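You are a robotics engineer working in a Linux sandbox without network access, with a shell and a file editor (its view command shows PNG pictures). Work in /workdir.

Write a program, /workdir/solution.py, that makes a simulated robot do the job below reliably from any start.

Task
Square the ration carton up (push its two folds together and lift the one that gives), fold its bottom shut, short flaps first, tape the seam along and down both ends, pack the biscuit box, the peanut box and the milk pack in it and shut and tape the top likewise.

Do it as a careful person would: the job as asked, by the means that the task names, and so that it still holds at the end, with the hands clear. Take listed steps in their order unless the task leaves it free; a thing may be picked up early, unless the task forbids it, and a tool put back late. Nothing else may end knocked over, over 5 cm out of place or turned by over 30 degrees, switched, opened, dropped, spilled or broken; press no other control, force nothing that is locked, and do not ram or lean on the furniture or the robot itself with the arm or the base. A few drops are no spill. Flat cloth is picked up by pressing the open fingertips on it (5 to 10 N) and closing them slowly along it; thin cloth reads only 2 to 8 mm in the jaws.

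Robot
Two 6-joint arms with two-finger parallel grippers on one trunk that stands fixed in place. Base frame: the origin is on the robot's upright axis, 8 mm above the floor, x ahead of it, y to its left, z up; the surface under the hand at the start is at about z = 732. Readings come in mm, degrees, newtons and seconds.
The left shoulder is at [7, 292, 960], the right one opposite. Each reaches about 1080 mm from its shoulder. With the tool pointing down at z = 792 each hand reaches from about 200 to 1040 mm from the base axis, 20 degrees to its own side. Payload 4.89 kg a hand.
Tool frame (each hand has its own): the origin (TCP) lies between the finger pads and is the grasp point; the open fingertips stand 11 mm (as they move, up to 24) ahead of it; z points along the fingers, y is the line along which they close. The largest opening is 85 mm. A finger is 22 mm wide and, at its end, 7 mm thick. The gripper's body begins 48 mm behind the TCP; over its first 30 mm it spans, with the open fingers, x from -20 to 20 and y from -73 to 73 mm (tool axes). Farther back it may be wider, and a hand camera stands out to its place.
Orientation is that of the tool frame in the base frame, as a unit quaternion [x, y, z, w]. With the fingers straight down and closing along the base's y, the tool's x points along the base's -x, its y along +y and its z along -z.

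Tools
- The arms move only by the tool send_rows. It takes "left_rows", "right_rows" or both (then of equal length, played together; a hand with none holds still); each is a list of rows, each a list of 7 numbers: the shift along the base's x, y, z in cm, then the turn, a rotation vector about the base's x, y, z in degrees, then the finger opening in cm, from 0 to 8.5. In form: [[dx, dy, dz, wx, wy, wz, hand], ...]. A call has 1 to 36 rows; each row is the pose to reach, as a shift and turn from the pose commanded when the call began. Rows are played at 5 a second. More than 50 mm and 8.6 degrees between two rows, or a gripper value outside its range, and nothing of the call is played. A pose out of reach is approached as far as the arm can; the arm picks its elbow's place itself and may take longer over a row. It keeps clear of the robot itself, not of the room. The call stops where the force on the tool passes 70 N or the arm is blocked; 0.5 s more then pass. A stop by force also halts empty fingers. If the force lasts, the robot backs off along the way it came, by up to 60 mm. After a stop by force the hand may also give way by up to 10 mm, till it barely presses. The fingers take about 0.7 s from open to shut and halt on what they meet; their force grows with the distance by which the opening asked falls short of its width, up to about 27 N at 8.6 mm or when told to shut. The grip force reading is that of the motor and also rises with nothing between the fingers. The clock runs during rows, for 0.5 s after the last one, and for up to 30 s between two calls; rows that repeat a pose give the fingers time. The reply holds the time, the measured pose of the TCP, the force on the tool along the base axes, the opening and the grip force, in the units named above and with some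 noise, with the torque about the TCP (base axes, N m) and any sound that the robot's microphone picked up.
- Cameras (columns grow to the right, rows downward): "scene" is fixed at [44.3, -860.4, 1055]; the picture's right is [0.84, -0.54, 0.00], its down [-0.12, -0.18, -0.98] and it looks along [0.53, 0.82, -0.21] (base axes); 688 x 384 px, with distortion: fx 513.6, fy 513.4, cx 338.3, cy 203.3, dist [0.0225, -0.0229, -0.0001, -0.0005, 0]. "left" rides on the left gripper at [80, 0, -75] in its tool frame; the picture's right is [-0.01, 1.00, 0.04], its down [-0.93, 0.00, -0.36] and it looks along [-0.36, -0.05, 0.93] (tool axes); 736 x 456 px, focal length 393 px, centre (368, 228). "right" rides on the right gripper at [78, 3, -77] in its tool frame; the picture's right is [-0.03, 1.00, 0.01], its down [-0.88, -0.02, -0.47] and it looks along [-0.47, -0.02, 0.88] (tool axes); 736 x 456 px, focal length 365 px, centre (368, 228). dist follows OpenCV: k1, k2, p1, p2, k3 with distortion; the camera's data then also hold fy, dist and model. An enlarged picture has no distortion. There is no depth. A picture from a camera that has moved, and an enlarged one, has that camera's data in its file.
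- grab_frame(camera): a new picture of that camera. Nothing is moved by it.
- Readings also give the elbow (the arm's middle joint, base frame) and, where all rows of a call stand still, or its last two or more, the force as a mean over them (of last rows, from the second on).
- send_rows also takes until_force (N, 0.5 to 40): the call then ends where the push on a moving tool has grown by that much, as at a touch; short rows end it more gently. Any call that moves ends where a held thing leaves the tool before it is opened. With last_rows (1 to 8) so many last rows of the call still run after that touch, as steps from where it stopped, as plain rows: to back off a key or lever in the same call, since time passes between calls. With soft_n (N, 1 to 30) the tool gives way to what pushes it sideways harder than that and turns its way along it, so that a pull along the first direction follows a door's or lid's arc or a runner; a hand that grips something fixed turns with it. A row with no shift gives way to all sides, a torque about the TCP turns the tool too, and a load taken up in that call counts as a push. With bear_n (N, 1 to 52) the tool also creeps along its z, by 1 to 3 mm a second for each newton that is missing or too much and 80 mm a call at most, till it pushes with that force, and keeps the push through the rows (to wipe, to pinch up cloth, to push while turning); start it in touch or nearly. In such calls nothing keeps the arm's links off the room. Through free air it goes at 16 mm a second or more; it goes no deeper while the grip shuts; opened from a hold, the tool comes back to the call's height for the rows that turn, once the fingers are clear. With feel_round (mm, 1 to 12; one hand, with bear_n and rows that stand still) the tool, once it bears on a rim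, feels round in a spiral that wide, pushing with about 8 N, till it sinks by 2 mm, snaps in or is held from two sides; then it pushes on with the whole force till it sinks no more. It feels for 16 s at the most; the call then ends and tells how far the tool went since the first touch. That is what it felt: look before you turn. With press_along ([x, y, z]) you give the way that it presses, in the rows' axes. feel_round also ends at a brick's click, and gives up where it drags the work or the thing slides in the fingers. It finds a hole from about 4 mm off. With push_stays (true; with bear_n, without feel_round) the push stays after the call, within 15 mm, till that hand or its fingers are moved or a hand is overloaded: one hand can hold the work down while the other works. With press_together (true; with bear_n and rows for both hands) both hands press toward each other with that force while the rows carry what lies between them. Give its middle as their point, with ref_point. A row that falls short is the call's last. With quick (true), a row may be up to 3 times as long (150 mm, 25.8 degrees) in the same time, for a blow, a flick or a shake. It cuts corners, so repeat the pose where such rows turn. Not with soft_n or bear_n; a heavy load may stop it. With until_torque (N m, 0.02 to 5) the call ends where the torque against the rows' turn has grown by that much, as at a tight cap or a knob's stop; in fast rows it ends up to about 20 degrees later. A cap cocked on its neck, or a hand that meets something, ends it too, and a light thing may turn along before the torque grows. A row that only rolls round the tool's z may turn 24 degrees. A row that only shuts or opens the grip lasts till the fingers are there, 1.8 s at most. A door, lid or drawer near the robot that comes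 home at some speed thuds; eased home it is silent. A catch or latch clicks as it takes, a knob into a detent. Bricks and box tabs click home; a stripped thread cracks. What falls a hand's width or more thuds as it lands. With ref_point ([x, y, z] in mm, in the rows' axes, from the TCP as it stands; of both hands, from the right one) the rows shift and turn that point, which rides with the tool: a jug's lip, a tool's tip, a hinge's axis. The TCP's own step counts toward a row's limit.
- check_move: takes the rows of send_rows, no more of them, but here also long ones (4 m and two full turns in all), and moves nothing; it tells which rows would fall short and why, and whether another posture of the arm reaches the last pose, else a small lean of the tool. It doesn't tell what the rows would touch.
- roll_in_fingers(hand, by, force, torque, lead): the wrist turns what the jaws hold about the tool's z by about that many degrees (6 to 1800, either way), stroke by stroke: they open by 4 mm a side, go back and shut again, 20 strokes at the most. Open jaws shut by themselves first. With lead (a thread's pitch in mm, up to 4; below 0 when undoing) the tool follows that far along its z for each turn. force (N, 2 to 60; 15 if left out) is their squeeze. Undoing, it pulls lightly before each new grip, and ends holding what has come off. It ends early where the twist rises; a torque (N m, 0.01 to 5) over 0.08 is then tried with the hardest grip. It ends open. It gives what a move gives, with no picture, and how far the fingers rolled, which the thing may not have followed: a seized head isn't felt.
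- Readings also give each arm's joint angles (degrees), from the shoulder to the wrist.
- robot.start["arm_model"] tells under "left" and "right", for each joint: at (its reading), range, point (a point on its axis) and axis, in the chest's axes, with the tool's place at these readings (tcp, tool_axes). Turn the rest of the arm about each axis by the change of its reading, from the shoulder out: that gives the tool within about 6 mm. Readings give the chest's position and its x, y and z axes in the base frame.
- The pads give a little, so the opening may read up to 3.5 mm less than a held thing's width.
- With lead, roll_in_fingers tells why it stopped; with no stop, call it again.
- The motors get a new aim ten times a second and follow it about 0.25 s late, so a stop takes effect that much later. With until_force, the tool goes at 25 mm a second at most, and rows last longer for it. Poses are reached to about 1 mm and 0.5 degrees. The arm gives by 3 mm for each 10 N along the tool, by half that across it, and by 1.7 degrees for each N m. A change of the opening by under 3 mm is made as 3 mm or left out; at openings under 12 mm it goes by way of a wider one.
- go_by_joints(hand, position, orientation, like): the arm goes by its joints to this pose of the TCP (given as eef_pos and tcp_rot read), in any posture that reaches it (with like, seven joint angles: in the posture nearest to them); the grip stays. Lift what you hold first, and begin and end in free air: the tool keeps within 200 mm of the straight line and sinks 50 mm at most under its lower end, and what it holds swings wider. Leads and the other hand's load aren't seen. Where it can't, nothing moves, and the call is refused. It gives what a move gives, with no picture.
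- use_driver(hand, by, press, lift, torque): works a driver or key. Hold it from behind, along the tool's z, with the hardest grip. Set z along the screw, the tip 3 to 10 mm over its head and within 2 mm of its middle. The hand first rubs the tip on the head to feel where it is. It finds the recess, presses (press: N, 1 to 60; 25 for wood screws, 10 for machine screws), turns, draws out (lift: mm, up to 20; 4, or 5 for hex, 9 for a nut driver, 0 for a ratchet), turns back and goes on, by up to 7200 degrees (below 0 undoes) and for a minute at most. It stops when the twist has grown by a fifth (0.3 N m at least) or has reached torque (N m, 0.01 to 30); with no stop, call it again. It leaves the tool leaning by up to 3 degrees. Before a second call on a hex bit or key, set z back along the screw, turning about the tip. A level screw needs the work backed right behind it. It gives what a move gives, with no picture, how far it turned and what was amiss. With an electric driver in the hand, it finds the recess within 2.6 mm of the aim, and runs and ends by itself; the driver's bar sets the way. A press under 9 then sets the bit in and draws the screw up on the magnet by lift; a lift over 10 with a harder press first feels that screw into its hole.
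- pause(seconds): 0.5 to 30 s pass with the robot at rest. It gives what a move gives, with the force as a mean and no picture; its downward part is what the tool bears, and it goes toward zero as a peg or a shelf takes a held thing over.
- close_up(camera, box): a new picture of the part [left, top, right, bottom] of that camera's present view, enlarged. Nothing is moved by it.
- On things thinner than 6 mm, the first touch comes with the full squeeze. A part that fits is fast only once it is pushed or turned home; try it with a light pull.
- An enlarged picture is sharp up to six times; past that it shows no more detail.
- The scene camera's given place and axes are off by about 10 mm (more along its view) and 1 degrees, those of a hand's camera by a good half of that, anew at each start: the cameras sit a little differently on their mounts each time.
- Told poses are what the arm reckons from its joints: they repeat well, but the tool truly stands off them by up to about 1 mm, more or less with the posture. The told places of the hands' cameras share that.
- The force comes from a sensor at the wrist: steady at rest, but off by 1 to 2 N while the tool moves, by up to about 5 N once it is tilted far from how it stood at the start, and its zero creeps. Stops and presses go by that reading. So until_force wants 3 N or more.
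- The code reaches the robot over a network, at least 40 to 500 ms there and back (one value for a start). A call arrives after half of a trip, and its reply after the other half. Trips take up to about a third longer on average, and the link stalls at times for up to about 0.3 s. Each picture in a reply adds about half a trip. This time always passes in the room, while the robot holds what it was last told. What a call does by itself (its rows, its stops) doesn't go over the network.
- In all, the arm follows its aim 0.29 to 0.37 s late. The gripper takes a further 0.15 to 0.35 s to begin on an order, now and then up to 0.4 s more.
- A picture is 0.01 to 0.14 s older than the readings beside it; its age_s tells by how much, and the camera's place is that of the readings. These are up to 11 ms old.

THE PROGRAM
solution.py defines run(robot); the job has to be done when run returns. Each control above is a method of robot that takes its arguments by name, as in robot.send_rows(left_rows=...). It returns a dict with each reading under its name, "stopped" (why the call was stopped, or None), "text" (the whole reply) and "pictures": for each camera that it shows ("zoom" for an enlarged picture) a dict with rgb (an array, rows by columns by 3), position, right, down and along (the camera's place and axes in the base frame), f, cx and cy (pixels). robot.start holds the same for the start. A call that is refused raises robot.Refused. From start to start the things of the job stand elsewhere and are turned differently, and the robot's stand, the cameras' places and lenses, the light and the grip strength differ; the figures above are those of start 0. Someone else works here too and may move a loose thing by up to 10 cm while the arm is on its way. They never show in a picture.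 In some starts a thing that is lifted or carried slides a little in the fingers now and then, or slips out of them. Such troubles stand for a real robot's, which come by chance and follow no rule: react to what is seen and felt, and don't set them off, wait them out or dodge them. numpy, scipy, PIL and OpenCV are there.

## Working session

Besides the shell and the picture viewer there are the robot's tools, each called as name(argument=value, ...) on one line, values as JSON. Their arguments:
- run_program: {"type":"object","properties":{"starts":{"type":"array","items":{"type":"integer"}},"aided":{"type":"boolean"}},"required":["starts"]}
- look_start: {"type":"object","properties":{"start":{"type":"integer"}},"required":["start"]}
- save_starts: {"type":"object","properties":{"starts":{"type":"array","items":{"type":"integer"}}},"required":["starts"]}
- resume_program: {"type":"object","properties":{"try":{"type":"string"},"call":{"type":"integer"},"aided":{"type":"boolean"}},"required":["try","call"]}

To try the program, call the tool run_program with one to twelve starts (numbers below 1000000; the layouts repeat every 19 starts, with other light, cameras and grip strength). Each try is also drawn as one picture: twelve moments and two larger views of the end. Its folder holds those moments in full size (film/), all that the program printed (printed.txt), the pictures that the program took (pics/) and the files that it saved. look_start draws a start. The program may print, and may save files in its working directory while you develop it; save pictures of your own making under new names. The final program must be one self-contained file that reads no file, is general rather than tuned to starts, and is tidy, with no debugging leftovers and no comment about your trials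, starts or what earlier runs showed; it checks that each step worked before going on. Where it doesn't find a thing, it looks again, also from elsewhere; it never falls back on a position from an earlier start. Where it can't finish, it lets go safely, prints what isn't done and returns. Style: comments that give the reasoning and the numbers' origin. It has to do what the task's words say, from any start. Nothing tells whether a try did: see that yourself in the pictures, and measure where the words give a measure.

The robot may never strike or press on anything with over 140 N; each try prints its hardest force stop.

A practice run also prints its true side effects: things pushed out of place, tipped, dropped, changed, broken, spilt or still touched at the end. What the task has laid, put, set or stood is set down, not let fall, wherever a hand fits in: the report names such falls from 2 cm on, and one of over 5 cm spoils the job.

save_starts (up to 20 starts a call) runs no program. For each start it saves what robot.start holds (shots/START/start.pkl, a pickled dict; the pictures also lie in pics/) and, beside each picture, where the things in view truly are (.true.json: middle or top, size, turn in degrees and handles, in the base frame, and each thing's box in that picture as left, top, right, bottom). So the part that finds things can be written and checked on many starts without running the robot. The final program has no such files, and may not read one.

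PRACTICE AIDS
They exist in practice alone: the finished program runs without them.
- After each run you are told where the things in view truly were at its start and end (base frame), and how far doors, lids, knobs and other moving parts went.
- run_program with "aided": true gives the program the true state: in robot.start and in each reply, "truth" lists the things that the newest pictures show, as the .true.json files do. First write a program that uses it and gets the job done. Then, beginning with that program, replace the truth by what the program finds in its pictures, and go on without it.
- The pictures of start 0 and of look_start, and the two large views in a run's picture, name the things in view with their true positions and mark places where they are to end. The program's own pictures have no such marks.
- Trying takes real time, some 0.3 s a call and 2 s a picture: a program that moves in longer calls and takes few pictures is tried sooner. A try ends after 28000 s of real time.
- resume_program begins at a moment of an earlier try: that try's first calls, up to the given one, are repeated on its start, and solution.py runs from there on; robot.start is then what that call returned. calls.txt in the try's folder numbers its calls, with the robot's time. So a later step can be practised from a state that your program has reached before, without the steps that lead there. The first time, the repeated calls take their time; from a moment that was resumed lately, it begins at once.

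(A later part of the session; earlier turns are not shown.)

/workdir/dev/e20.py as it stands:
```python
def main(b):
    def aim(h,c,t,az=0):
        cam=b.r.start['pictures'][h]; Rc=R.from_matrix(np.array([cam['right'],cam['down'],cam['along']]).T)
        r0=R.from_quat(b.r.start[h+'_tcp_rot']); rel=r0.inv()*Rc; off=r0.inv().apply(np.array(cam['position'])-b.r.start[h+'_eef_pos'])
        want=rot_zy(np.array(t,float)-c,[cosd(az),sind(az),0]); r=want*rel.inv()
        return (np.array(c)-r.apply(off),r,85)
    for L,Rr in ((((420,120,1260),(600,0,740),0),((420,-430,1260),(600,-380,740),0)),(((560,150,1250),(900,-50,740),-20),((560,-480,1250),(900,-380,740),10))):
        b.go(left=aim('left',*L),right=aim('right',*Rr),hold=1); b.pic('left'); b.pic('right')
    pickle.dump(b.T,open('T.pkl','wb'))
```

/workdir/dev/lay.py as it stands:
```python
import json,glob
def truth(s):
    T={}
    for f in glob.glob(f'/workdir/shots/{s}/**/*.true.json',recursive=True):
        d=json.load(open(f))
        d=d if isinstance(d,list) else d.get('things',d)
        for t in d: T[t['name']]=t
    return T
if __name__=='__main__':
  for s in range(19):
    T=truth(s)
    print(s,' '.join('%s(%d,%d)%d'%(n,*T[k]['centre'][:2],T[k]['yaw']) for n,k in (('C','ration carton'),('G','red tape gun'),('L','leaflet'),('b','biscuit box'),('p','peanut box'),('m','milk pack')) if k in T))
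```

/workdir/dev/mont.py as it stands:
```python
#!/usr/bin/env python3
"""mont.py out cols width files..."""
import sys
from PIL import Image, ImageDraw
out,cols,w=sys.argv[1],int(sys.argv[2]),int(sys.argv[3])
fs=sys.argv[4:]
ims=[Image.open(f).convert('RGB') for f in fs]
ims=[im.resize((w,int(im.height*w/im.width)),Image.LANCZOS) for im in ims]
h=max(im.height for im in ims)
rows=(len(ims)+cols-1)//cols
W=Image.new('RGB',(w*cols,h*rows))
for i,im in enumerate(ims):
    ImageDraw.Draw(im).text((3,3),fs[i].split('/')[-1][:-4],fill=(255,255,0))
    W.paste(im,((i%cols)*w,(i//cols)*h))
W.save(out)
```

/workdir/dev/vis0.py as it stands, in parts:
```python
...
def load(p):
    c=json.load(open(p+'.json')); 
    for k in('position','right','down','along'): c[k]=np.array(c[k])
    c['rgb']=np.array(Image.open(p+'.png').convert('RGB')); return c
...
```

```bash
cd /workdir && cat dev/lib0.py dev/e9.py dev/e13.py dev/e18.py dev/e19.py dev/vis0.py
```

```text
import numpy as np, pickle, time
from scipy.spatial.transform import Rotation as R
Z=np.array([0,0,1.])
def unit(v):
    v=np.asarray(v,float); return v/np.linalg.norm(v)
def rot_zx(z,x):
    z=unit(z); x=np.asarray(x,float); x=unit(x-z*(x@z)); return R.from_matrix(np.array([x,np.cross(z,x),z]).T)
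def rot_zy(z,y):
    z=unit(z); y=np.asarray(y,float); y=unit(y-z*(y@z)); return R.from_matrix(np.array([np.cross(y,z),y,z]).T)
def about(ax,deg): return R.from_rotvec(unit(ax)*deg,degrees=True)
def cosd(a): return np.cos(np.radians(a))
def sind(a): return np.sin(np.radians(a))
DOWN=R.from_quat([0,1,0,0])
def f1(v): return np.round(np.asarray(v,float),1).tolist()
class Bot:
    def __init__(s,robot):
        s.r=robot; s.last=robot.start; s.n=0; s.T={}; s.log=[]
        s.cmd={h:[s.pos(h),s.rot(h),min(85,s.last[h+'_gripper_width'])] for h in('left','right')}
        for h in s.cmd:
            if s.last[h+'_gripper_force']>8: s.cmd[h][2]=0
        s.take(robot.start,count=False)
    def take(s,r,count=True):
        s.n+=count
        if 'left_eef_pos' in r: s.last=r
        for t in r.get('truth') or []: s.T[t['name'].replace('ration carton ','')]=dict(t,n=s.n)
        s.log.append({k:v for k,v in r.items() if k not in('pictures',)})
        return r
    def save(s): pickle.dump(s.log,open('log.pkl','wb'))
    def pos(s,h): return np.array(s.last[h+'_eef_pos'],float)
    def rot(s,h): return R.from_quat(s.last[h+'_tcp_rot'])
    def F(s,h): return np.array(s.last[h+'_ft_force'],float)
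    def pic(s,c): return s.take(s.r.grab_frame(camera=c))['pictures'][c]
    def zoom(s,c,box): return s.take(s.r.close_up(camera=c,box=[int(b) for b in box]))['pictures']['zoom']
    def pause(s,t): return s.take(s.r.pause(seconds=t))
    def sync(s,h): s.cmd[h][0]=s.pos(h); s.cmd[h][1]=s.rot(h)
    def go(s,left=None,right=None,v=200,w=38,hold=0,**kw):
        """left/right: list of (pos,rot,width) (None entries keep); equal length if both"""
        W={h:(x if isinstance(x,list) else [x]) for h,x in(('left',left),('right',right)) if x is not None}
        cur={h:list(s.cmd[h]) for h in W}; path={h:[] for h in W}
        for i in range(max(len(x) for x in W.values())):
            n=1; tg={}
            for h in W:
                q=list(W[h][min(i,len(W[h])-1)])+[None]*3
                tg[h]=[cur[h][k] if q[k] is None else q[k] for k in range(3)]
                tg[h][0]=np.array(tg[h][0],float)
                n=max(n,int(np.ceil(np.linalg.norm(tg[h][0]-cur[h][0])/(v/5)-1e-6)),int(np.ceil(np.degrees((tg[h][1]*cur[h][1].inv()).magnitude())/(w/5)-1e-6)))
            for h in W:
                rv=(tg[h][1]*cur[h][1].inv()).as_rotvec()
                for k in range(1,n+1):
                    path[h].append([cur[h][0]+(tg[h][0]-cur[h][0])*k/n,R.from_rotvec(rv*k/n)*cur[h][1],tg[h][2]])
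                cur[h]=tg[h]
        for h in W: path[h]+=[path[h][-1]]*hold
        N=len(next(iter(path.values())))
        for a in range(0,N,36):
            rows={h+'_rows':[[*map(float,(p-s.cmd[h][0])/10),*map(float,(r*s.cmd[h][1].inv()).as_rotvec(degrees=True)),g/10] for p,r,g in path[h][a:a+36]] for h in W}
            r=s.take(s.r.send_rows(**rows,**kw))
            for h in W: s.cmd[h]=list(path[h][min(a+35,N-1)])
            extra=[l for l in r['text'].split('\n') if not l.startswith(('clock','left_','right_','chest','left joints','right joints'))]
            if extra: print('   call',s.n,extra)
            if r['stopped'] and 'held thing left' in r['text']:
                old={h:list(s.cmd[h]) for h in s.cmd}
                for h in s.cmd: s.sync(h)
                return s.go(**{h:tuple(old[h]) for h in old},v=v,w=w)
            if r['stopped']:
                for h in W: s.sync(h)
                if 'until_force' not in kw: raise Abort()
                return r
            for h in W:
                e=np.linalg.norm(s.pos(h)-s.cmd[h][0]); ea=np.degrees((s.rot(h)*s.cmd[h][1].inv()).magnitude())
                if e>15 or ea>8:
                    print('   call',s.n,h,'OFF by',round(e),round(ea)); raise Abort()
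        return r
    def ang(s):
        g=lambda n:('%d%s'%(s.T[n]['now'],'' if s.T[n]['n']==s.n else '?')) if n in s.T else '-'
        c=s.T.get('ration carton',{})
        return 'W '+g('right wall')+' B(l,r,f,b) '+' '.join(g(x+' bottom flap') for x in('left','right','front','back'))+' T '+' '.join(g(x+' top flap') for x in('left','right','front','back'))+' C %s y%s t%s'%([int(x) for x in c.get('centre',[])],c.get('yaw'),c.get('tilt'))
    def say(s,tag=''):
        print(s.n,tag,'t%.0f'%s.last['clock'],'FL',f1(s.F('left')),'FR',f1(s.F('right')),s.ang())
def tip(p,rot,w=0,d=24): return (np.asarray(p,float)-rot.apply([0,0,d]),rot,w)
def project(c,p):
    d=np.asarray(p,float)-c['position']; z=d@c['along']
    return np.array([c['cx']+c['f']*(d@c['right'])/z,c['cy']+c['f']*(d@c['down'])/z])
def zoom_at(b,cam,c,p,k=5):
    x,y=project(c,p); H,W=c['rgb'].shape[:2]; w,h=W/k/2,H/k/2
    x=np.clip(x,w,W-w-1); y=np.clip(y,h,H-h-1)
    return b.zoom(cam,[x-w,y-h,x+w,y+h])

class Abort(Exception): pass
def run(robot):
    t0=time.time(); b=Bot(robot)
    try: main(b)
    except Abort: print('ABORT'); b.pic('scene'); b.say()
    b.save(); print('real',round(time.time()-t0))
def main(b):
    c=b.T['ration carton']; a=c['yaw']; u=np.array([cosd(a),sind(a),0]); v=np.cross(Z,u)
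    o=np.array(c['centre']); o[2]=c['foot_top_z'][0]+0.3
    P=lambda x,y,z:o+x*u+y*v+z*Z
    def edge(p,r,w=0): return (np.asarray(p)-r.apply([-11,0,24 if w==0 else 11]),r,w)
    RR=lambda t:rot_zx(-Z*cosd(t)-u*sind(t),u); RL=lambda t:rot_zx(-Z*cosd(t)+u*sind(t),-u)
    def rep(tag): b.pic('scene'); b.say(tag)
    def run2(W,**k): b.go(left=[w[0] for w in W],right=[w[1] for w in W],**k)
    rR=RR(15); rL=RL(6)
    b.go(left=[edge(P(-115,0,150),rL),edge(P(-115,0,20),rL)],right=[edge(P(260,0,150),rR),edge(P(260,0,20),rR)])
    b.go(left=[edge(P(-112,0,3),rL),edge(P(-106,0,3),rL)],right=[edge(P(252,0,9),rR),edge(P(246,0,9),rR)],v=50)
    b.go(left=edge(P(-105+9,0,3),rL),right=edge(P(245-9,0,9),rR),v=15); b.say()
    def both(th,pre=None):
        if pre is None: pre=np.interp(th,[5,10,20,30,50,90],[9,7,4,2,0,-1])
        tl=np.interp(th,[55,88],[6,27]); be=max(np.degrees((22*sind(tl)-2.3)/210),th-88)
        B=P(105,0,3.3); A=B+210*(-u*cosd(be)+Z*sind(be)); C=B+140*(u*cosd(th-be)+Z*sind(th-be)); d=unit(C-A)
        return edge(A+pre*d,RL(tl)),edge(C-pre*d,RR(np.interp(th,[45,85],[15,30])))
    run2([both(t) for t in (5,10,20,30,40,50,60,70,80,90,100,110,120,130,135)],v=80,hold=2); b.say('135')
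    b.pause(10)
    run2([both(t) for t in (125,115,105,95,88)]+[(edge(P(-118,0,12),RL(27)),edge(P(125,0,150),RR(30))),(edge(P(-135,0,30),RL(30)),edge(P(165,0,150),RR(30)))],v=80); rep('rel')
    def sq(ang,gap,h):
        r=about(u,-ang); n0=about(u,45); c=P(0,0,h)
        return edge(c-u*(108.5+gap),r*n0*RL(35),85),edge(c+u*(108.5+gap),r*n0*RR(35),85)
    run2([sq(0,50,73.5)]); run2([sq(0,-4,73.5)],v=60); rep('squeeze')
    run2([sq(0,-4,120),sq(20,-4,150),sq(45,-4,160),sq(70,-4,160),sq(90,-4,140)],v=150); rep('turned')
    run2([sq(90,-4,126.5)],v=40); b.say('down')
    run2([sq(90,5,126.5),sq(90,30,126.5)],v=60); rep('stand')
    def sf(al,r=55):
        t=np.interp(al,[0,90],[15,15]); x=106.75-r*sind(al)+1.75*cosd(al); z=178+r*cosd(al)+1.75*sind(al)
        z+=max(0,22*sind(al+t-90))
        return edge(P(-x,0,z),RL(t)),edge(P(x,0,z),RR(t))
    run2([sq(70,40,200),sf(-20)])
    for m in (90,110,130):
        run2([sf(a) for a in range(0,m+1,10)],v=60,hold=2,**({} if m==90 else dict(until_force=12))); rep('sf %d'%m)
        run2([sf(a) for a in range(min(m,100),-1,-20)],v=100); rep('rel')
def frame(b):
    b.pic('scene')
    l,r=np.array(b.T['left wall']['centre']),np.array(b.T['right wall']['centre'])
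    u=unit((r-l)*[1,1,0]); o=(l+r)/2; o[2]=737.3
    return o,u,np.cross(Z,u)
def edge(p,r,w=0): return (np.asarray(p)-r.apply([-11,0,24 if w==0 else 11]),r,w)
up=lambda w,d:(w[0]+d*Z,w[1],w[2])
def main(b):
    o,u,v=frame(b); b.say('start'); print(b.T['leaflet'],o)
    P=lambda x,y,z:o+x*u+y*v+z*Z
    def rep(tag): b.pic('scene'); b.say(tag)
    def run2(W,**k): b.go(left=[w[0] for w in W],right=[w[1] for w in W],**k)
    run2([(up(b.cmd['left'],70),up(b.cmd['right'],70))])
    b.go(right=(np.array([600,-520,1050.]),))
    def pin(a,z,w): r=about(Z,a); return (o+r.apply(-71.75*v)+z*Z,r*rot_zx(-Z,u),w)
    b.go(left=[(P(-100,-60,310),rot_zx(-Z,-v),50),pin(0,310,50),pin(0,250,50)]); b.go(left=pin(0,250,0),hold=4); rep('pinched %s'%b.last['left_gripper_width'])
    b.go(left=[pin(-a,250,0) for a in range(10,91,10)],v=100,hold=2); rep('yawed')
    b.go(left=pin(-90,250,40),hold=3); b.go(left=pin(-90,310,40))
    o,u,v=frame(b); print(o,u)   # u toward robot, v to the right
    RR=lambda t:rot_zx(-Z*cosd(t)-v*sind(t),v); RL=lambda t:rot_zx(-Z*cosd(t)+v*sind(t),-v)
    def lf(al,r=50):
        t=20; x=71.75-r*sind(al)+1.75*cosd(al); z=182+r*cosd(al)+1.75*sind(al)+max(0,22*sind(al+t-110))
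        return edge(P(0,-x,z),RL(t)),edge(P(0,x,z),RR(t))
    run2([[up(w,70) for w in lf(-25)],lf(-25)])
    for m in (30,60,80,86,90):
        run2([lf(a) for a in (m-6,m)],v=60,hold=3); rep('lf %d'%m)
    b.pause(10); b.say()
    run2([lf(a) for a in (80,60,40,20)],v=100); rep('rel')
    l,r=lf(20); run2([(up(l,50),(r[0]+50*Z+150*v,))])
    hr=rot_zx(-Z*cosd(30)-u*sind(30),u)
    b.go(left=[edge(P(70,0,260),hr,85)]); b.go(left=edge(P(70,0,195),hr,85),v=60); rep('hold')
    b.go(left=edge(P(70,0,170),hr,85),v=20,until_force=15); rep('hold'); print(b.pos('left')+hr.apply([-11,0,11])-o)
def edge(p,r,w=0,x=-11): return (np.asarray(p)-r.apply([x,0,24 if w==0 else 11]),r,w)
def main(b):
    sc=b.pic('scene')
    o=np.array([666.7,-224.7-8,737.3]); u=unit([-213,8,0]); v=np.cross(Z,u)
    P=lambda x,y,z:o+x*u+y*v+z*Z
    hr=rot_zx(-Z*cosd(30)-u*sind(30),u)
    tau=45; gr=rot_zy([sind(tau),0,-cosd(tau)],[0,1,0]); gp=np.array([-72,-16,39.]); roller=np.array([141,-50,28.])
    def gun(p,el,d=u):
        gx=-(d*cosd(el)+Z*sind(el)); gz=np.cross(Z,d); Gr=rot_zx(gz,gx)
        return (p+Gr.apply(gp-roller),Gr*gr,0)
    def rol(): p=b.pos('right')+(b.rot('right')*gr.inv()).apply(roller-gp)-o; return f1([p@u,p@v,p[2]])
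    b.go(right=[gun(P(-140,0,220),80),gun(P(-90,0,215),80),gun(P(-90,0,201),80)],hold=4); F0=b.F('right'); b.pic('left')
    def rep(t,pic=True,at=P(-20,0,185)):
        if pic: zoom_at(b,'scene',sc,at,3)
        print(b.n,t,rol(),'dF',f1(b.F('right')-F0),'FL',f1(b.F('left')))
    def top(s,f,el=80):
        b.go(right=gun(P(s,0,rol()[2]),el),v=30,hold=8,bear_n=f,press_along=[0,0,-1]); rep('top %d %d'%(s,f),0); b.pause(0.5); rep('after',0); b.sync('right')
    top(-90,1); top(-60,1); top(-60,2.5); top(-30,2.5); rep('')
    top(-30,6); top(0,6); rep('')
    top(0,12); top(15,12); rep('')
    top(-50,6); rep('back')
    for dz in (5,10,20,30,45,60): b.go(right=gun(P(-50,0,197+dz),80),v=40,hold=2); rep('up %d'%dz,dz==60)
def edge(p,r,w=0,x=-11): return (np.asarray(p)-r.apply([x,0,24 if w==0 else 11]),r,w)
def main(b):
    sc=b.pic('scene')
    o=np.array([666.7,-224.7-8,737.3]); u=unit([-213,8,0]); v=np.cross(Z,u)
    P=lambda x,y,z:o+x*u+y*v+z*Z
    hr=rot_zx(-Z*cosd(30)-u*sind(30),u); r2=rot_zx(-Z*cosd(45)+v*sind(45),-v)
    tau=45; gr=rot_zy([sind(tau),0,-cosd(tau)],[0,1,0]); gp=np.array([-72,-16,39.]); roller=np.array([141,-50,28.])
    def gun(p,el,d=u):
        gx=-(d*cosd(el)+Z*sind(el)); gz=np.cross(Z,d); Gr=rot_zx(gz,gx)
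        return (p+Gr.apply(gp-roller),Gr*gr,0)
    def rol(): p=b.pos('right')+(b.rot('right')*gr.inv()).apply(roller-gp)-o; return f1([p@u,p@v,p[2]])
    F0=b.F('right')
    def rep(t,pic=True,at=P(100,0,165)):
        if pic: zoom_at(b,'scene',sc,at,3)
        print(b.n,t,rol(),'dF',f1(b.F('right')-F0),'FL',f1(b.F('left')),b.last['right_gripper_width'])
    b.go(right=gun(P(-50,0,198),80),v=60)
    b.go(right=gun(P(0,0,197),80),v=50,hold=3,bear_n=5,press_along=[0,0,-1]); rep('0',0); b.sync('right')
    b.go(left=edge(P(85,-8,240),hr,85,11),v=60)
    b.go(left=[edge(P(85,-8,240),hr,85,11),edge(P(60,-128,260),r2,85,11),edge(P(-40,-128,260),r2,85,11)])
    b.go(right=[gun(P(0,0,197),80),gun(P(100,0,197),60)],v=50,hold=3,bear_n=5,press_along=[0,0,-1]); rep('100',0); b.sync('right')
    b.go(left=edge(P(-40,-58,200),r2,85,11)); b.go(left=edge(P(-40,-58,173),r2,85,11),v=30)
    for a in (0,30,60,90): b.go(right=gun(P(107.5+10.5*sind(a),0,184+11*cosd(a)),60-a/6),v=40,hold=3); rep('c %d'%a,a==90)
    for z in (170,150,130):
        b.go(right=gun(P(rol()[0],0,z),45),v=30,hold=5,bear_n=4,press_along=f1(-u)); rep('z %d'%z,z==130); b.sync('right')
    for e in (50,55,60,65,70):
        b.go(right=gun(P(122+(e-50)*0.5,0,130),e),v=60,hold=3); rep('el %d'%e,e==70)
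    b.go(right=gun(P(160,0,130),70),v=60,hold=3); rep('off',0)
    b.go(right=gun(P(160,0,250),70),v=100,hold=3); rep('up')
import json,numpy as np,cv2
from PIL import Image
def load(p):
    c=json.load(open(p+'.json')); 
    for k in('position','right','down','along'): c[k]=np.array(c[k])
    c['rgb']=np.array(Image.open(p+'.png').convert('RGB')); return c
def proj(c,P):
    d=P-c['position']; z=d@c['along']
    return np.stack([c['cx']+c['f']*(d@c['right'])/z,c['cy']+c['f']*(d@c['down'])/z],-1)
def ortho(c,o,ex,ey,xr,yr,s,grid=0):
    X,Y=np.meshgrid(np.arange(xr[0],xr[1],1/s),np.arange(yr[1],yr[0],-1/s))
    uv=proj(c,o+X[...,None]*ex+Y[...,None]*ey).astype(np.float32)-0.5
    im=cv2.remap(c['rgb'],uv[...,0],uv[...,1],cv2.INTER_CUBIC)
    if grid:
        im=(255*(im/255.)**0.6).astype(np.uint8); ov=im.copy()
        for x in range(int(np.ceil(xr[0]/grid))*grid,xr[1],grid):
            cv2.line(ov,(int((x-xr[0])*s),0),(int((x-xr[0])*s),im.shape[0]),(0,255,255),1); cv2.putText(im,str(x),(int((x-xr[0])*s)+2,12),0,0.4,(255,255,0))
        for y in range(int(np.ceil(yr[0]/grid))*grid,yr[1],grid):
            cv2.line(ov,(0,int((yr[1]-y)*s)),(im.shape[1],int((yr[1]-y)*s)),(0,255,255),1); cv2.putText(im,str(y),(2,int((yr[1]-y)*s)-2),0,0.4,(255,255,0))
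        im=cv2.addWeighted(im,0.75,ov,0.25,0)
    return im
```

View /workdir/start0/pics/000_scene.png

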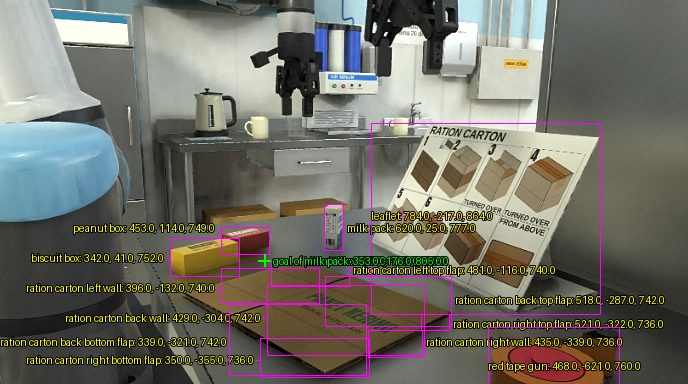

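```bash
cd /workdir && cat > dev/mktruth.py <<'E'
import sys,os,pickle
sys.path.insert(0,'/workdir/dev')
from lay import truth
TR={s:{} for s in range(19)}
for d in os.listdir('/workdir/shots'):
    TR[int(d)%19].update(truth(int(d)))
need=('ration carton','red tape gun','leaflet','biscuit box','peanut box','milk pack')
for s in TR:
    m=[n for n in need if n not in TR[s]]
    if m: print(s,m)
pickle.dump(TR,open('/workdir/dev/truths.pkl','wb'))
print(sorted({k for s in TR for k in TR[s]}))
E
python3 dev/mktruth.py; ls shots
```

```text
1 ['leaflet']
2 ['leaflet']
5 ['red tape gun', 'leaflet']
6 ['red tape gun', 'leaflet']
7 ['red tape gun', 'leaflet']
8 ['ration carton']
9 ['leaflet']
10 ['red tape gun', 'leaflet']
18 ['red tape gun', 'leaflet']
['biscuit box', 'leaflet', 'milk pack', 'peanut box', 'ration carton', 'ration carton back bottom flap', 'ration carton back top flap', 'ration carton back wall', 'ration carton front bottom flap', 'ration carton front top flap', 'ration carton inside', 'ration carton left bottom flap', 'ration carton left top flap', 'ration carton left wall', 'ration carton right bottom flap', 'ration carton right top flap', 'ration carton right wall', 'red tape gun']
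0
1
10
11
12
13
14
15
16
17
18
19
2
20
24
3
38
4
43
5
6
62
7
8
9
```

save_starts(starts=[39,21,40,81,25,44,26,45,27,46,28,47,29,48,37,56])

```text
shots/39: start.pkl, pics/000_scene.true.json, pics/000_right.true.json, pics/000_left.true.json
shots/21: start.pkl, pics/000_scene.true.json, pics/000_right.true.json, pics/000_left.true.json
shots/40: start.pkl, pics/000_scene.true.json, pics/000_right.true.json, pics/000_left.true.json
shots/81: start.pkl, pics/000_scene.true.json, pics/000_right.true.json, pics/000_left.true.json
shots/25: start.pkl, pics/000_scene.true.json, pics/000_right.true.json, pics/000_left.true.json
shots/44: start.pkl, pics/000_scene.true.json, pics/000_right.true.json, pics/000_left.true.json
shots/26: start.pkl, pics/000_scene.true.json, pics/000_right.true.json, pics/000_left.true.json
shots/45: start.pkl, pics/000_scene.true.json, pics/000_right.true.json, pics/000_left.true.json
shots/27: start.pkl, pics/000_scene.true.json, pics/000_right.true.json, pics/000_left.true.json
shots/46: start.pkl, pics/000_scene.true.json, pics/000_right.true.json, pics/000_left.true.json
shots/28: start.pkl, pics/000_scene.true.json, pics/000_right.true.json, pics/000_left.true.json
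shots/47: start.pkl, pics/000_scene.true.json, pics/000_right.true.json, pics/000_left.true.json
shots/29: start.pkl, pics/000_scene.true.json, pics/000_right.true.json, pics/000_left.true.json
shots/48: start.pkl, pics/000_scene.true.json, pics/000_right.true.json, pics/000_left.true.json
shots/37: start.pkl, pics/000_scene.true.json, pics/000_right.true.json, pics/000_left.true.json
shots/56: start.pkl, pics/000_scene.true.json, pics/000_right.true.json, pics/000_left.true.json
```

```bash
cd /workdir && python3 dev/mktruth.py | head -9; cat dev/lib0.py dev/e20.py > solution.py
```

```text
1 ['leaflet']
5 ['red tape gun', 'leaflet']
6 ['red tape gun', 'leaflet']
7 ['red tape gun', 'leaflet']
8 ['ration carton']
9 ['leaflet']
10 ['red tape gun', 'leaflet']
18 ['leaflet']
['biscuit box', 'leaflet', 'milk pack', 'peanut box', 'ration carton', 'ration carton back bottom flap', 'ration carton back top flap', 'ration carton back wall', 'ration carton front bottom flap', 'ration carton front top flap', 'ration carton inside', 'ration carton left bottom flap', 'ration carton left top flap', 'ration carton left wall', 'ration carton right bottom flap', 'ration carton right top flap', 'ration carton right wall', 'red tape gun']
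```

run_program(starts=[1,5,6,7,8,9,10,18], aided=true)

```text
start 1: the program ran to its end; ended at 5 s after 6 calls; force stops 0; side effects: none; picture: runs/026_start1/film.png
truly, at the start (base frame, mm): ration carton middle [738.0, -180.0, 745.0], turned -101.0 degrees; biscuit box middle [773.0, 168.0, 763.0], turned 63.0 degrees; ration carton inside top [690.0, -171.0, 816.0], turned -101.0 degrees; peanut box middle [739.0, 0.0, 760.0], turned 74.0 degrees; milk pack middle [610.0, 94.0, 790.0], turned -119.0 degrees; ration carton back bottom flap middle [623.0, -301.0, 753.0], turned to 0.0 degrees (shut 90.0, open 0.0); ration carton right bottom flap middle [620.0, -336.0, 747.0], turned to -0.0 degrees (shut 90.0, open 0.0); ration carton front bottom flap middle [649.0, -163.0, 745.0], turned to 0.0 degrees (shut 90.0, open 0.0); ration carton left bottom flap middle [659.0, -130.0, 751.0], turned to 0.0 degrees (shut 90.0, open 0.0); ration carton back wall middle [713.0, -318.0, 753.0], turned to 178.0 degrees (shut 90.0, open 0.0); ration carton left wall middle [745.0, -146.0, 751.0], turned to 2.0 degrees (shut 90.0, open 0.0); ration carton back top flap middle [802.0, -335.0, 753.0], turned to 0.0 degrees (shut 90.0, open 0.0); ration carton front top flap middle [828.0, -197.0, 745.0], turned to 0.0 degrees (shut 90.0, open 0.0); ration carton left top flap middle [831.0, -162.0, 751.0], turned to 0.0 degrees (shut 90.0, open 0.0)
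truly, at the end (base frame, mm): ration carton middle [738.0, -180.0, 745.0], turned -101.0 degrees; biscuit box middle [773.0, 168.0, 763.0], turned 63.0 degrees; ration carton inside top [690.0, -171.0, 816.0], turned -101.0 degrees; peanut box middle [739.0, 0.0, 760.0], turned 74.0 degrees; milk pack middle [610.0, 94.0, 790.0], turned -119.0 degrees; red tape gun middle [700.0, -557.0, 772.0], turned 31.0 degrees
truly, parts that move: ration carton back bottom flap turns from 90 (shut) to 0 (open) degrees: 0 at the start, 0 to 0 on the way, 0 at the end; ration carton right bottom flap turns from 90 (shut) to 0 (open) degrees: -0 at the start, -0 to -0 on the way, -0 at the end; ration carton front bottom flap turns from 90 (shut) to 0 (open) degrees: 0 at the start, 0 to 0 on the way, 0 at the end; ration carton left bottom flap turns from 90 (shut) to 0 (open) degrees: 0 at the start, 0 to 0 on the way, 0 at the end; ration carton back wall turns from 90 (shut) to 0 (open) degrees: 178 at the start, 178 to 178 on the way, 178 at the end; ration carton left wall turns from 90 (shut) to 0 (open) degrees: 2 at the start, 2 to 2 on the way, 2 at the end; ration carton back top flap turns from 90 (shut) to 0 (open) degrees: 0 at the start, 0 to 0 on the way, 0 at the end; ration carton front top flap turns from 90 (shut) to 0 (open) degrees: 0 at the start, 0 to 0 on the way, 0 at the end
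real 5

start 5: the program ran to its end; ended at 4 s after 6 calls; force stops 0; side effects: none; picture: runs/026_start5/film.png
truly, at the start (base frame, mm): ration carton middle [781.0, -180.0, 746.0], turned -98.0 degrees; biscuit box middle [741.0, 51.0, 766.0], turned 26.0 degrees; ration carton inside top [732.0, -173.0, 818.0], turned -98.0 degrees; peanut box middle [741.0, 138.0, 762.0], turned 30.0 degrees; milk pack middle [588.0, 161.0, 792.0], turned -180.0 degrees; ration carton back bottom flap middle [671.0, -306.0, 755.0], turned to 0.0 degrees (shut 90.0, open 0.0); ration carton right bottom flap middle [670.0, -341.0, 748.0], turned to -0.0 degrees (shut 90.0, open 0.0); ration carton left bottom flap middle [699.0, -133.0, 752.0], turned to 0.0 degrees (shut 90.0, open 0.0); ration carton back wall middle [761.0, -319.0, 755.0], turned to 178.0 degrees (shut 90.0, open 0.0); ration carton front bottom flap middle [690.0, -167.0, 746.0], turned to 0.0 degrees (shut 90.0, open 0.0)
truly, at the end (base frame, mm): ration carton middle [781.0, -180.0, 746.0], turned -98.0 degrees; biscuit box middle [741.0, 51.0, 766.0], turned 26.0 degrees; ration carton inside top [732.0, -173.0, 818.0], turned -98.0 degrees; peanut box middle [741.0, 138.0, 762.0], turned 30.0 degrees; milk pack middle [588.0, 161.0, 792.0], turned -180.0 degrees; ration carton right bottom flap middle [670.0, -341.0, 748.0], turned to -0.0 degrees (shut 90.0, open 0.0)
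truly, parts that move: ration carton back bottom flap turns from 90 (shut) to 0 (open) degrees: 0 at the start, 0 to 0 on the way, 0 at the end; ration carton right bottom flap turns from 90 (shut) to 0 (open) degrees: -0 at the start, -0 to -0 on the way, -0 at the end; ration carton left bottom flap turns from 90 (shut) to 0 (open) degrees: 0 at the start, 0 to 0 on the way, 0 at the end; ration carton back wall turns from 90 (shut) to 0 (open) degrees: 178 at the start, 178 to 178 on the way, 178 at the end; ration carton front bottom flap turns from 90 (shut) to 0 (open) degrees: 0 at the start, 0 to 0 on the way, 0 at the end
real 5

start 6: the program ran to its end; ended at 6 s after 6 calls; force stops 0; side effects: none; picture: runs/026_start6/film.png
truly, at the start (base frame, mm): ration carton middle [741.0, -181.0, 737.0], turned -106.0 degrees; biscuit box middle [849.0, 151.0, 756.0], turned -143.0 degrees; ration carton inside top [694.0, -167.0, 809.0], turned -106.0 degrees; peanut box middle [710.0, 21.0, 752.0], turned -140.0 degrees; milk pack middle [733.0, 185.0, 779.0], turned 35.0 degrees; ration carton back bottom flap middle [614.0, -289.0, 746.0], turned to 0.0 degrees (shut 90.0, open 0.0); ration carton right bottom flap middle [608.0, -324.0, 739.0], turned to -0.0 degrees (shut 90.0, open 0.0); ration carton back wall middle [702.0, -315.0, 746.0], turned to 178.0 degrees (shut 90.0, open 0.0); ration carton left bottom flap middle [667.0, -123.0, 743.0], turned to 0.0 degrees (shut 90.0, open 0.0); ration carton front bottom flap middle [653.0, -155.0, 737.0], turned to 0.0 degrees (shut 90.0, open 0.0)
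truly, at the end (base frame, mm): ration carton middle [741.0, -181.0, 737.0], turned -106.0 degrees; biscuit box middle [849.0, 151.0, 756.0], turned -143.0 degrees; ration carton inside top [694.0, -167.0, 809.0], turned -106.0 degrees; peanut box middle [710.0, 21.0, 752.0], turned -140.0 degrees; milk pack middle [733.0, 185.0, 779.0], turned 35.0 degrees
truly, parts that move: ration carton back bottom flap turns from 90 (shut) to 0 (open) degrees: 0 at the start, 0 to 0 on the way, 0 at the end; ration carton right bottom flap turns from 90 (shut) to 0 (open) degrees: -0 at the start, -0 to -0 on the way, -0 at the end; ration carton back wall turns from 90 (shut) to 0 (open) degrees: 178 at the start, 178 to 178 on the way, 178 at the end; ration carton left bottom flap turns from 90 (shut) to 0 (open) degrees: 0 at the start, 0 to 0 on the way, 0 at the end; ration carton front bottom flap turns from 90 (shut) to 0 (open) degrees: 0 at the start, 0 to 0 on the way, 0 at the end
real 5

start 7: the program ran to its end; ended at 4 s after 6 calls; force stops 0; side effects: none; picture: runs/026_start7/film.png
truly, at the start (base frame, mm): ration carton middle [699.0, -213.0, 737.0], turned -121.0 degrees; biscuit box middle [608.0, 204.0, 755.0], turned -91.0 degrees; ration carton inside top [657.0, -187.0, 809.0], turned -121.0 degrees; peanut box middle [828.0, -49.0, 752.0], turned -117.0 degrees; milk pack middle [709.0, -28.0, 786.0], turned 4.0 degrees; ration carton back wall middle [627.0, -333.0, 746.0], turned to 178.0 degrees (shut 90.0, open 0.0); ration carton back bottom flap middle [549.0, -286.0, 746.0], turned to 0.0 degrees (shut 90.0, open 0.0); ration carton right bottom flap middle [534.0, -318.0, 739.0], turned to -0.0 degrees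 (shut 90.0, open 0.0); ration carton back top flap middle [706.0, -380.0, 746.0], turned to 0.0 degrees (shut 90.0, open 0.0); ration carton front bottom flap middle [621.0, -166.0, 737.0], turned to 0.0 degrees (shut 90.0, open 0.0); ration carton left wall middle [717.0, -183.0, 743.0], turned to 2.0 degrees (shut 90.0, open 0.0); ration carton front top flap middle [778.0, -260.0, 737.0], turned to 0.0 degrees (shut 90.0, open 0.0); ration carton left bottom flap middle [642.0, -138.0, 743.0], turned to 0.0 degrees (shut 90.0, open 0.0); ration carton left top flap middle [792.0, -228.0, 743.0], turned to 0.0 degrees (shut 90.0, open 0.0)
truly, at the end (base frame, mm): ration carton middle [699.0, -213.0, 737.0], turned -121.0 degrees; biscuit box middle [608.0, 204.0, 755.0], turned -91.0 degrees; ration carton inside top [657.0, -187.0, 809.0], turned -121.0 degrees; peanut box middle [828.0, -49.0, 752.0], turned -117.0 degrees; milk pack middle [709.0, -28.0, 786.0], turned 4.0 degrees
truly, parts that move: ration carton back wall turns from 90 (shut) to 0 (open) degrees: 178 at the start, 178 to 178 on the way, 178 at the end; ration carton back bottom flap turns from 90 (shut) to 0 (open) degrees: 0 at the start, 0 to 0 on the way, 0 at the end; ration carton right bottom flap turns from 90 (shut) to 0 (open) degrees: -0 at the start, -0 to -0 on the way, -0 at the end; ration carton back top flap turns from 90 (shut) to 0 (open) degrees: 0 at the start, 0 to 0 on the way, 0 at the end; ration carton front bottom flap turns from 90 (shut) to 0 (open) degrees: 0 at the start, 0 to 0 on the way, 0 at the end; ration carton left wall turns from 90 (shut) to 0 (open) degrees: 2 at the start, 2 to 2 on the way, 2 at the end; ration carton front top flap turns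 from 90 (shut) to 0 (open) degrees: 0 at the start, 0 to 0 on the way, 0 at the end; ration carton left bottom flap turns from 90 (shut) to 0 (open) degrees: 0 at the start, 0 to 0 on the way, 0 at the end
real 5

start 8: the program ran to its end; ended at 7 s after 6 calls; force stops 0; side effects: none; picture: runs/026_start8/film.png
truly, at the start (base frame, mm): biscuit box middle [295.0, 42.0, 760.0], turned 102.0 degrees; ration carton inside top [287.0, -179.0, 814.0], turned -62.0 degrees; peanut box middle [484.0, -13.0, 757.0], turned 70.0 degrees; milk pack middle [392.0, 218.0, 792.0], turned 155.0 degrees; red tape gun middle [538.0, -613.0, 770.0], turned 19.0 degrees; ration carton right top flap middle [491.0, -269.0, 745.0], turned to -0.0 degrees (shut 90.0, open 0.0); ration carton back top flap middle [477.0, -236.0, 751.0], turned to 0.0 degrees (shut 90.0, open 0.0); ration carton right wall middle [414.0, -310.0, 745.0], turned to 2.0 degrees (shut 90.0, open 0.0); leaflet middle [729.0, -161.0, 873.0], turned -72.0 degrees; ration carton back wall middle [397.0, -279.0, 751.0], turned to 178.0 degrees (shut 90.0, open 0.0); ration carton right bottom flap middle [336.0, -352.0, 745.0], turned to -0.0 degrees (shut 90.0, open 0.0); ration carton left top flap middle [391.0, -84.0, 749.0], turned to 0.0 degrees (shut 90.0, open 0.0); ration carton back bottom flap middle [316.0, -322.0, 751.0], turned to 0.0 degrees (shut 90.0, open 0.0); ration carton left wall middle [314.0, -125.0, 749.0], turned to 2.0 degrees (shut 90.0, open 0.0)
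truly, at the end (base frame, mm): biscuit box middle [295.0, 42.0, 760.0], turned 102.0 degrees; ration carton inside top [287.0, -179.0, 814.0], turned -62.0 degrees; peanut box middle [484.0, -13.0, 757.0], turned 70.0 degrees; milk pack middle [392.0, 218.0, 792.0], turned 155.0 degrees
truly, parts that move: ration carton right top flap turns from 90 (shut) to 0 (open) degrees: -0 at the start, -0 to -0 on the way, -0 at the end; ration carton back top flap turns from 90 (shut) to 0 (open) degrees: 0 at the start, 0 to 0 on the way, 0 at the end; ration carton right wall turns from 90 (shut) to 0 (open) degrees: 2 at the start, 2 to 2 on the way, 2 at the end; ration carton back wall turns from 90 (shut) to 0 (open) degrees: 178 at the start, 178 to 178 on the way, 178 at the end; ration carton right bottom flap turns from 90 (shut) to 0 (open) degrees: -0 at the start, -0 to -0 on the way, -0 at the end; ration carton left top flap turns from 90 (shut) to 0 (open) degrees: 0 at the start, 0 to 0 on the way, 0 at the end; ration carton back bottom flap turns from 90 (shut) to 0 (open) degrees: 0 at the start, 0 to 0 on the way, 0 at the end; ration carton left wall turns from 90 (shut) to 0 (open) degrees: 2 at the start, 2 to 2 on the way, 2 at the end
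real 7

start 9: the program ran to its end; ended at 5 s after 6 calls; force stops 0; side effects: none; picture: runs/026_start9/film.png
truly, at the start (base frame, mm): ration carton middle [664.0, -227.0, 739.0], turned -91.0 degrees; biscuit box middle [840.0, 89.0, 756.0], turned -165.0 degrees; ration carton inside top [614.0, -226.0, 811.0], turned -91.0 degrees; peanut box middle [834.0, 228.0, 754.0], turned 133.0 degrees; milk pack middle [739.0, 8.0, 788.0], turned -100.0 degrees; ration carton back bottom flap middle [570.0, -365.0, 748.0], turned to 0.0 degrees (shut 90.0, open 0.0); ration carton right bottom flap middle [573.0, -400.0, 742.0], turned to -0.0 degrees (shut 90.0, open 0.0); ration carton back wall middle [661.0, -367.0, 748.0], turned to 178.0 degrees (shut 90.0, open 0.0); ration carton right wall middle [661.0, -402.0, 742.0], turned to 2.0 degrees (shut 90.0, open 0.0); red tape gun middle [660.0, -577.0, 766.0], turned -25.0 degrees; ration carton right top flap middle [748.0, -403.0, 742.0], turned to -0.0 degrees (shut 90.0, open 0.0); ration carton back top flap middle [753.0, -368.0, 748.0], turned to 0.0 degrees (shut 90.0, open 0.0); ration carton front bottom flap middle [572.0, -225.0, 739.0], turned to 0.0 degrees (shut 90.0, open 0.0); ration carton left bottom flap middle [577.0, -190.0, 746.0], turned to 0.0 degrees (shut 90.0, open 0.0); ration carton left wall middle [664.0, -192.0, 746.0], turned to 2.0 degrees (shut 90.0, open 0.0); ration carton front top flap middle [755.0, -229.0, 739.0], turned to 0.0 degrees (shut 90.0, open 0.0)
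truly, at the end (base frame, mm): ration carton middle [664.0, -227.0, 739.0], turned -91.0 degrees; biscuit box middle [840.0, 89.0, 756.0], turned -165.0 degrees; ration carton inside top [614.0, -226.0, 811.0], turned -91.0 degrees; peanut box middle [834.0, 228.0, 754.0], turned 133.0 degrees; milk pack middle [739.0, 8.0, 788.0], turned -100.0 degrees; red tape gun middle [660.0, -577.0, 766.0], turned -25.0 degrees; ration carton back wall middle [661.0, -367.0, 748.0], turned to 178.0 degrees (shut 90.0, open 0.0); ration carton right wall middle [661.0, -402.0, 742.0], turned to 2.0 degrees (shut 90.0, open 0.0); ration carton right bottom flap middle [573.0, -400.0, 742.0], turned to -0.0 degrees (shut 90.0, open 0.0); ration carton back bottom flap middle [570.0, -365.0, 748.0], turned to 0.0 degrees (shut 90.0, open 0.0)
truly, parts that move: ration carton back bottom flap turns from 90 (shut) to 0 (open) degrees: 0 at the start, 0 to 0 on the way, 0 at the end; ration carton right bottom flap turns from 90 (shut) to 0 (open) degrees: -0 at the start, -0 to -0 on the way, -0 at the end; ration carton back wall turns from 90 (shut) to 0 (open) degrees: 178 at the start, 178 to 178 on the way, 178 at the end; ration carton right wall turns from 90 (shut) to 0 (open) degrees: 2 at the start, 2 to 2 on the way, 2 at the end; ration carton right top flap turns from 90 (shut) to 0 (open) degrees: -0 at the start, -0 to -0 on the way, -0 at the end; ration carton back top flap turns from 90 (shut) to 0 (open) degrees: 0 at the start, 0 to 0 on the way, 0 at the end; ration carton front bottom flap turns from 90 (shut) to 0 (open) degrees: 0 at the start, 0 to 0 on the way, 0 at the end; ration carton left bottom flap turns from 90 (shut) to 0 (open) degrees: 0 at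 the start, 0 to 0 on the way, 0 at the end
real 5

start 10: the program ran to its end; ended at 7 s after 6 calls; force stops 0; side effects: none; picture: runs/026_start10/film.png
truly, at the start (base frame, mm): ration carton middle [795.0, -145.0, 751.0], turned -55.0 degrees; biscuit box middle [776.0, 142.0, 770.0], turned -137.0 degrees; ration carton inside top [754.0, -174.0, 823.0], turned -55.0 degrees; peanut box middle [643.0, 93.0, 767.0], turned 66.0 degrees; milk pack middle [814.0, 63.0, 798.0], turned -16.0 degrees; ration carton left bottom flap middle [703.0, -167.0, 758.0], turned to 0.0 degrees (shut 90.0, open 0.0); ration carton front bottom flap middle [720.0, -198.0, 751.0], turned to 0.0 degrees (shut 90.0, open 0.0); ration carton back bottom flap middle [800.0, -312.0, 760.0], turned to 0.0 degrees (shut 90.0, open 0.0); ration carton left wall middle [775.0, -117.0, 758.0], turned to 2.0 degrees (shut 90.0, open 0.0); ration carton right bottom flap middle [824.0, -339.0, 754.0], turned to -0.0 degrees (shut 90.0, open 0.0); ration carton back wall middle [875.0, -260.0, 760.0], turned to 178.0 degrees (shut 90.0, open 0.0); ration carton right wall middle [895.0, -289.0, 754.0], turned to 2.0 degrees (shut 90.0, open 0.0); ration carton left top flap middle [846.0, -66.0, 758.0], turned to 0.0 degrees (shut 90.0, open 0.0); ration carton front top flap middle [870.0, -93.0, 751.0], turned to 0.0 degrees (shut 90.0, open 0.0); ration carton back top flap middle [950.0, -207.0, 760.0], turned to 0.0 degrees (shut 90.0, open 0.0); ration carton right top flap middle [967.0, -238.0, 754.0], turned to -0.0 degrees (shut 90.0, open 0.0)
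truly, at the end (base frame, mm): ration carton middle [795.0, -145.0, 751.0], turned -55.0 degrees; biscuit box middle [776.0, 142.0, 770.0], turned -137.0 degrees; ration carton inside top [754.0, -174.0, 823.0], turned -55.0 degrees; peanut box middle [643.0, 93.0, 767.0], turned 66.0 degrees; milk pack middle [814.0, 63.0, 798.0], turned -16.0 degrees
truly, parts that move: ration carton left bottom flap turns from 90 (shut) to 0 (open) degrees: 0 at the start, 0 to 0 on the way, 0 at the end; ration carton front bottom flap turns from 90 (shut) to 0 (open) degrees: 0 at the start, 0 to 0 on the way, 0 at the end; ration carton back bottom flap turns from 90 (shut) to 0 (open) degrees: 0 at the start, 0 to 0 on the way, 0 at the end; ration carton left wall turns from 90 (shut) to 0 (open) degrees: 2 at the start, 2 to 2 on the way, 2 at the end; ration carton right bottom flap turns from 90 (shut) to 0 (open) degrees: -0 at the start, -0 to -0 on the way, -0 at the end; ration carton back wall turns from 90 (shut) to 0 (open) degrees: 178 at the start, 178 to 178 on the way, 178 at the end; ration carton right wall turns from 90 (shut) to 0 (open) degrees: 2 at the start, 2 to 2 on the way, 2 at the end; ration carton left top flap turns from 90 (shut) to 0 (open) degrees: 0 at the start, 0 to 0 on the way, 0 at the end
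real 8

start 18: the program ran to its end; ended at 6 s after 6 calls; force stops 0; side effects: none; picture: runs/026_start18/film.png
truly, at the start (base frame, mm): ration carton middle [635.0, -167.0, 735.0], turned -94.0 degrees; biscuit box middle [585.0, 118.0, 754.0], turned -30.0 degrees; ration carton inside top [585.0, -164.0, 807.0], turned -94.0 degrees; peanut box middle [751.0, 172.0, 751.0], turned 2.0 degrees; milk pack middle [832.0, -67.0, 781.0], turned -40.0 degrees; ration carton back bottom flap middle [533.0, -300.0, 744.0], turned to 0.0 degrees (shut 90.0, open 0.0); ration carton front bottom flap middle [544.0, -160.0, 735.0], turned to 0.0 degrees (shut 90.0, open 0.0); ration carton left bottom flap middle [550.0, -126.0, 741.0], turned to 0.0 degrees (shut 90.0, open 0.0); ration carton back wall middle [624.0, -307.0, 744.0], turned to 178.0 degrees (shut 90.0, open 0.0); ration carton left wall middle [637.0, -132.0, 741.0], turned to 2.0 degrees (shut 90.0, open 0.0); ration carton back top flap middle [716.0, -313.0, 744.0], turned to 0.0 degrees (shut 90.0, open 0.0); ration carton front top flap middle [726.0, -174.0, 735.0], turned to 0.0 degrees (shut 90.0, open 0.0); ration carton left top flap middle [725.0, -139.0, 741.0], turned to 0.0 degrees (shut 90.0, open 0.0)
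truly, at the end (base frame, mm): ration carton middle [635.0, -167.0, 735.0], turned -94.0 degrees; biscuit box middle [585.0, 118.0, 754.0], turned -30.0 degrees; ration carton inside top [585.0, -164.0, 807.0], turned -94.0 degrees; peanut box middle [751.0, 172.0, 751.0], turned 2.0 degrees; milk pack middle [832.0, -67.0, 781.0], turned -40.0 degrees; red tape gun middle [588.0, -596.0, 762.0], turned -16.0 degrees
truly, parts that move: ration carton back bottom flap turns from 90 (shut) to 0 (open) degrees: 0 at the start, 0 to 0 on the way, 0 at the end; ration carton front bottom flap turns from 90 (shut) to 0 (open) degrees: 0 at the start, 0 to 0 on the way, 0 at the end; ration carton left bottom flap turns from 90 (shut) to 0 (open) degrees: 0 at the start, 0 to 0 on the way, 0 at the end; ration carton back wall turns from 90 (shut) to 0 (open) degrees: 178 at the start, 178 to 178 on the way, 178 at the end; ration carton left wall turns from 90 (shut) to 0 (open) degrees: 2 at the start, 2 to 2 on the way, 2 at the end; ration carton back top flap turns from 90 (shut) to 0 (open) degrees: 0 at the start, 0 to 0 on the way, 0 at the end; ration carton front top flap turns from 90 (shut) to 0 (open) degrees: 0 at the start, 0 to 0 on the way, 0 at the end; ration carton left top flap turns from 90 (shut) to 0 (open) degrees: 0 at the start, 0 to 0 on the way, 0 at the end
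real 6
```

```bash
cd /workdir && ls runs/026_start5 runs/026_start5/pics; cat runs/026_start5/calls.txt; python3 dev/mont.py dev/m.png 4 480 runs/026_start5/pics/*.png runs/026_start10/pics/*.png; python3 -c "
import pickle
for s in (1,5,6,7,8,9,10,18):
    T=pickle.load(open(f'runs/026_start{s}/T.pkl','rb')); print(s,[k for k in T if 'flap' not in k and 'wall' not in k])"
```

```text
runs/026_start5:
T.pkl
calls.txt
film
film.png
log.pkl
pics
printed.txt
solution.py

runs/026_start5/pics:
000_left.json
000_left.png
000_right.json
000_right.png
000_scene.json
000_scene.png
002_left.json
002_left.png
003_right.json
003_right.png
005_left.json
005_left.png
006_right.json
006_right.png
1 1.9 s send_rows
2 2.0 s grab_frame
3 2.1 s grab_frame
4 4.0 s send_rows
5 4.1 s grab_frame
6 4.2 s grab_frame
1 ['ration carton', 'biscuit box', 'inside', 'peanut box', 'milk pack', 'red tape gun']
5 ['ration carton', 'biscuit box', 'inside', 'peanut box', 'milk pack']
6 ['ration carton', 'biscuit box', 'inside', 'peanut box', 'milk pack']
7 ['ration carton', 'biscuit box', 'inside', 'peanut box', 'milk pack']
8 ['biscuit box', 'inside', 'peanut box', 'milk pack', 'red tape gun', 'leaflet']
9 ['ration carton', 'biscuit box', 'inside', 'peanut box', 'milk pack', 'red tape gun']
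10 ['ration carton', 'biscuit box', 'inside', 'peanut box', 'milk pack']
18 ['ration carton', 'biscuit box', 'inside', 'peanut box', 'milk pack', 'red tape gun']
```

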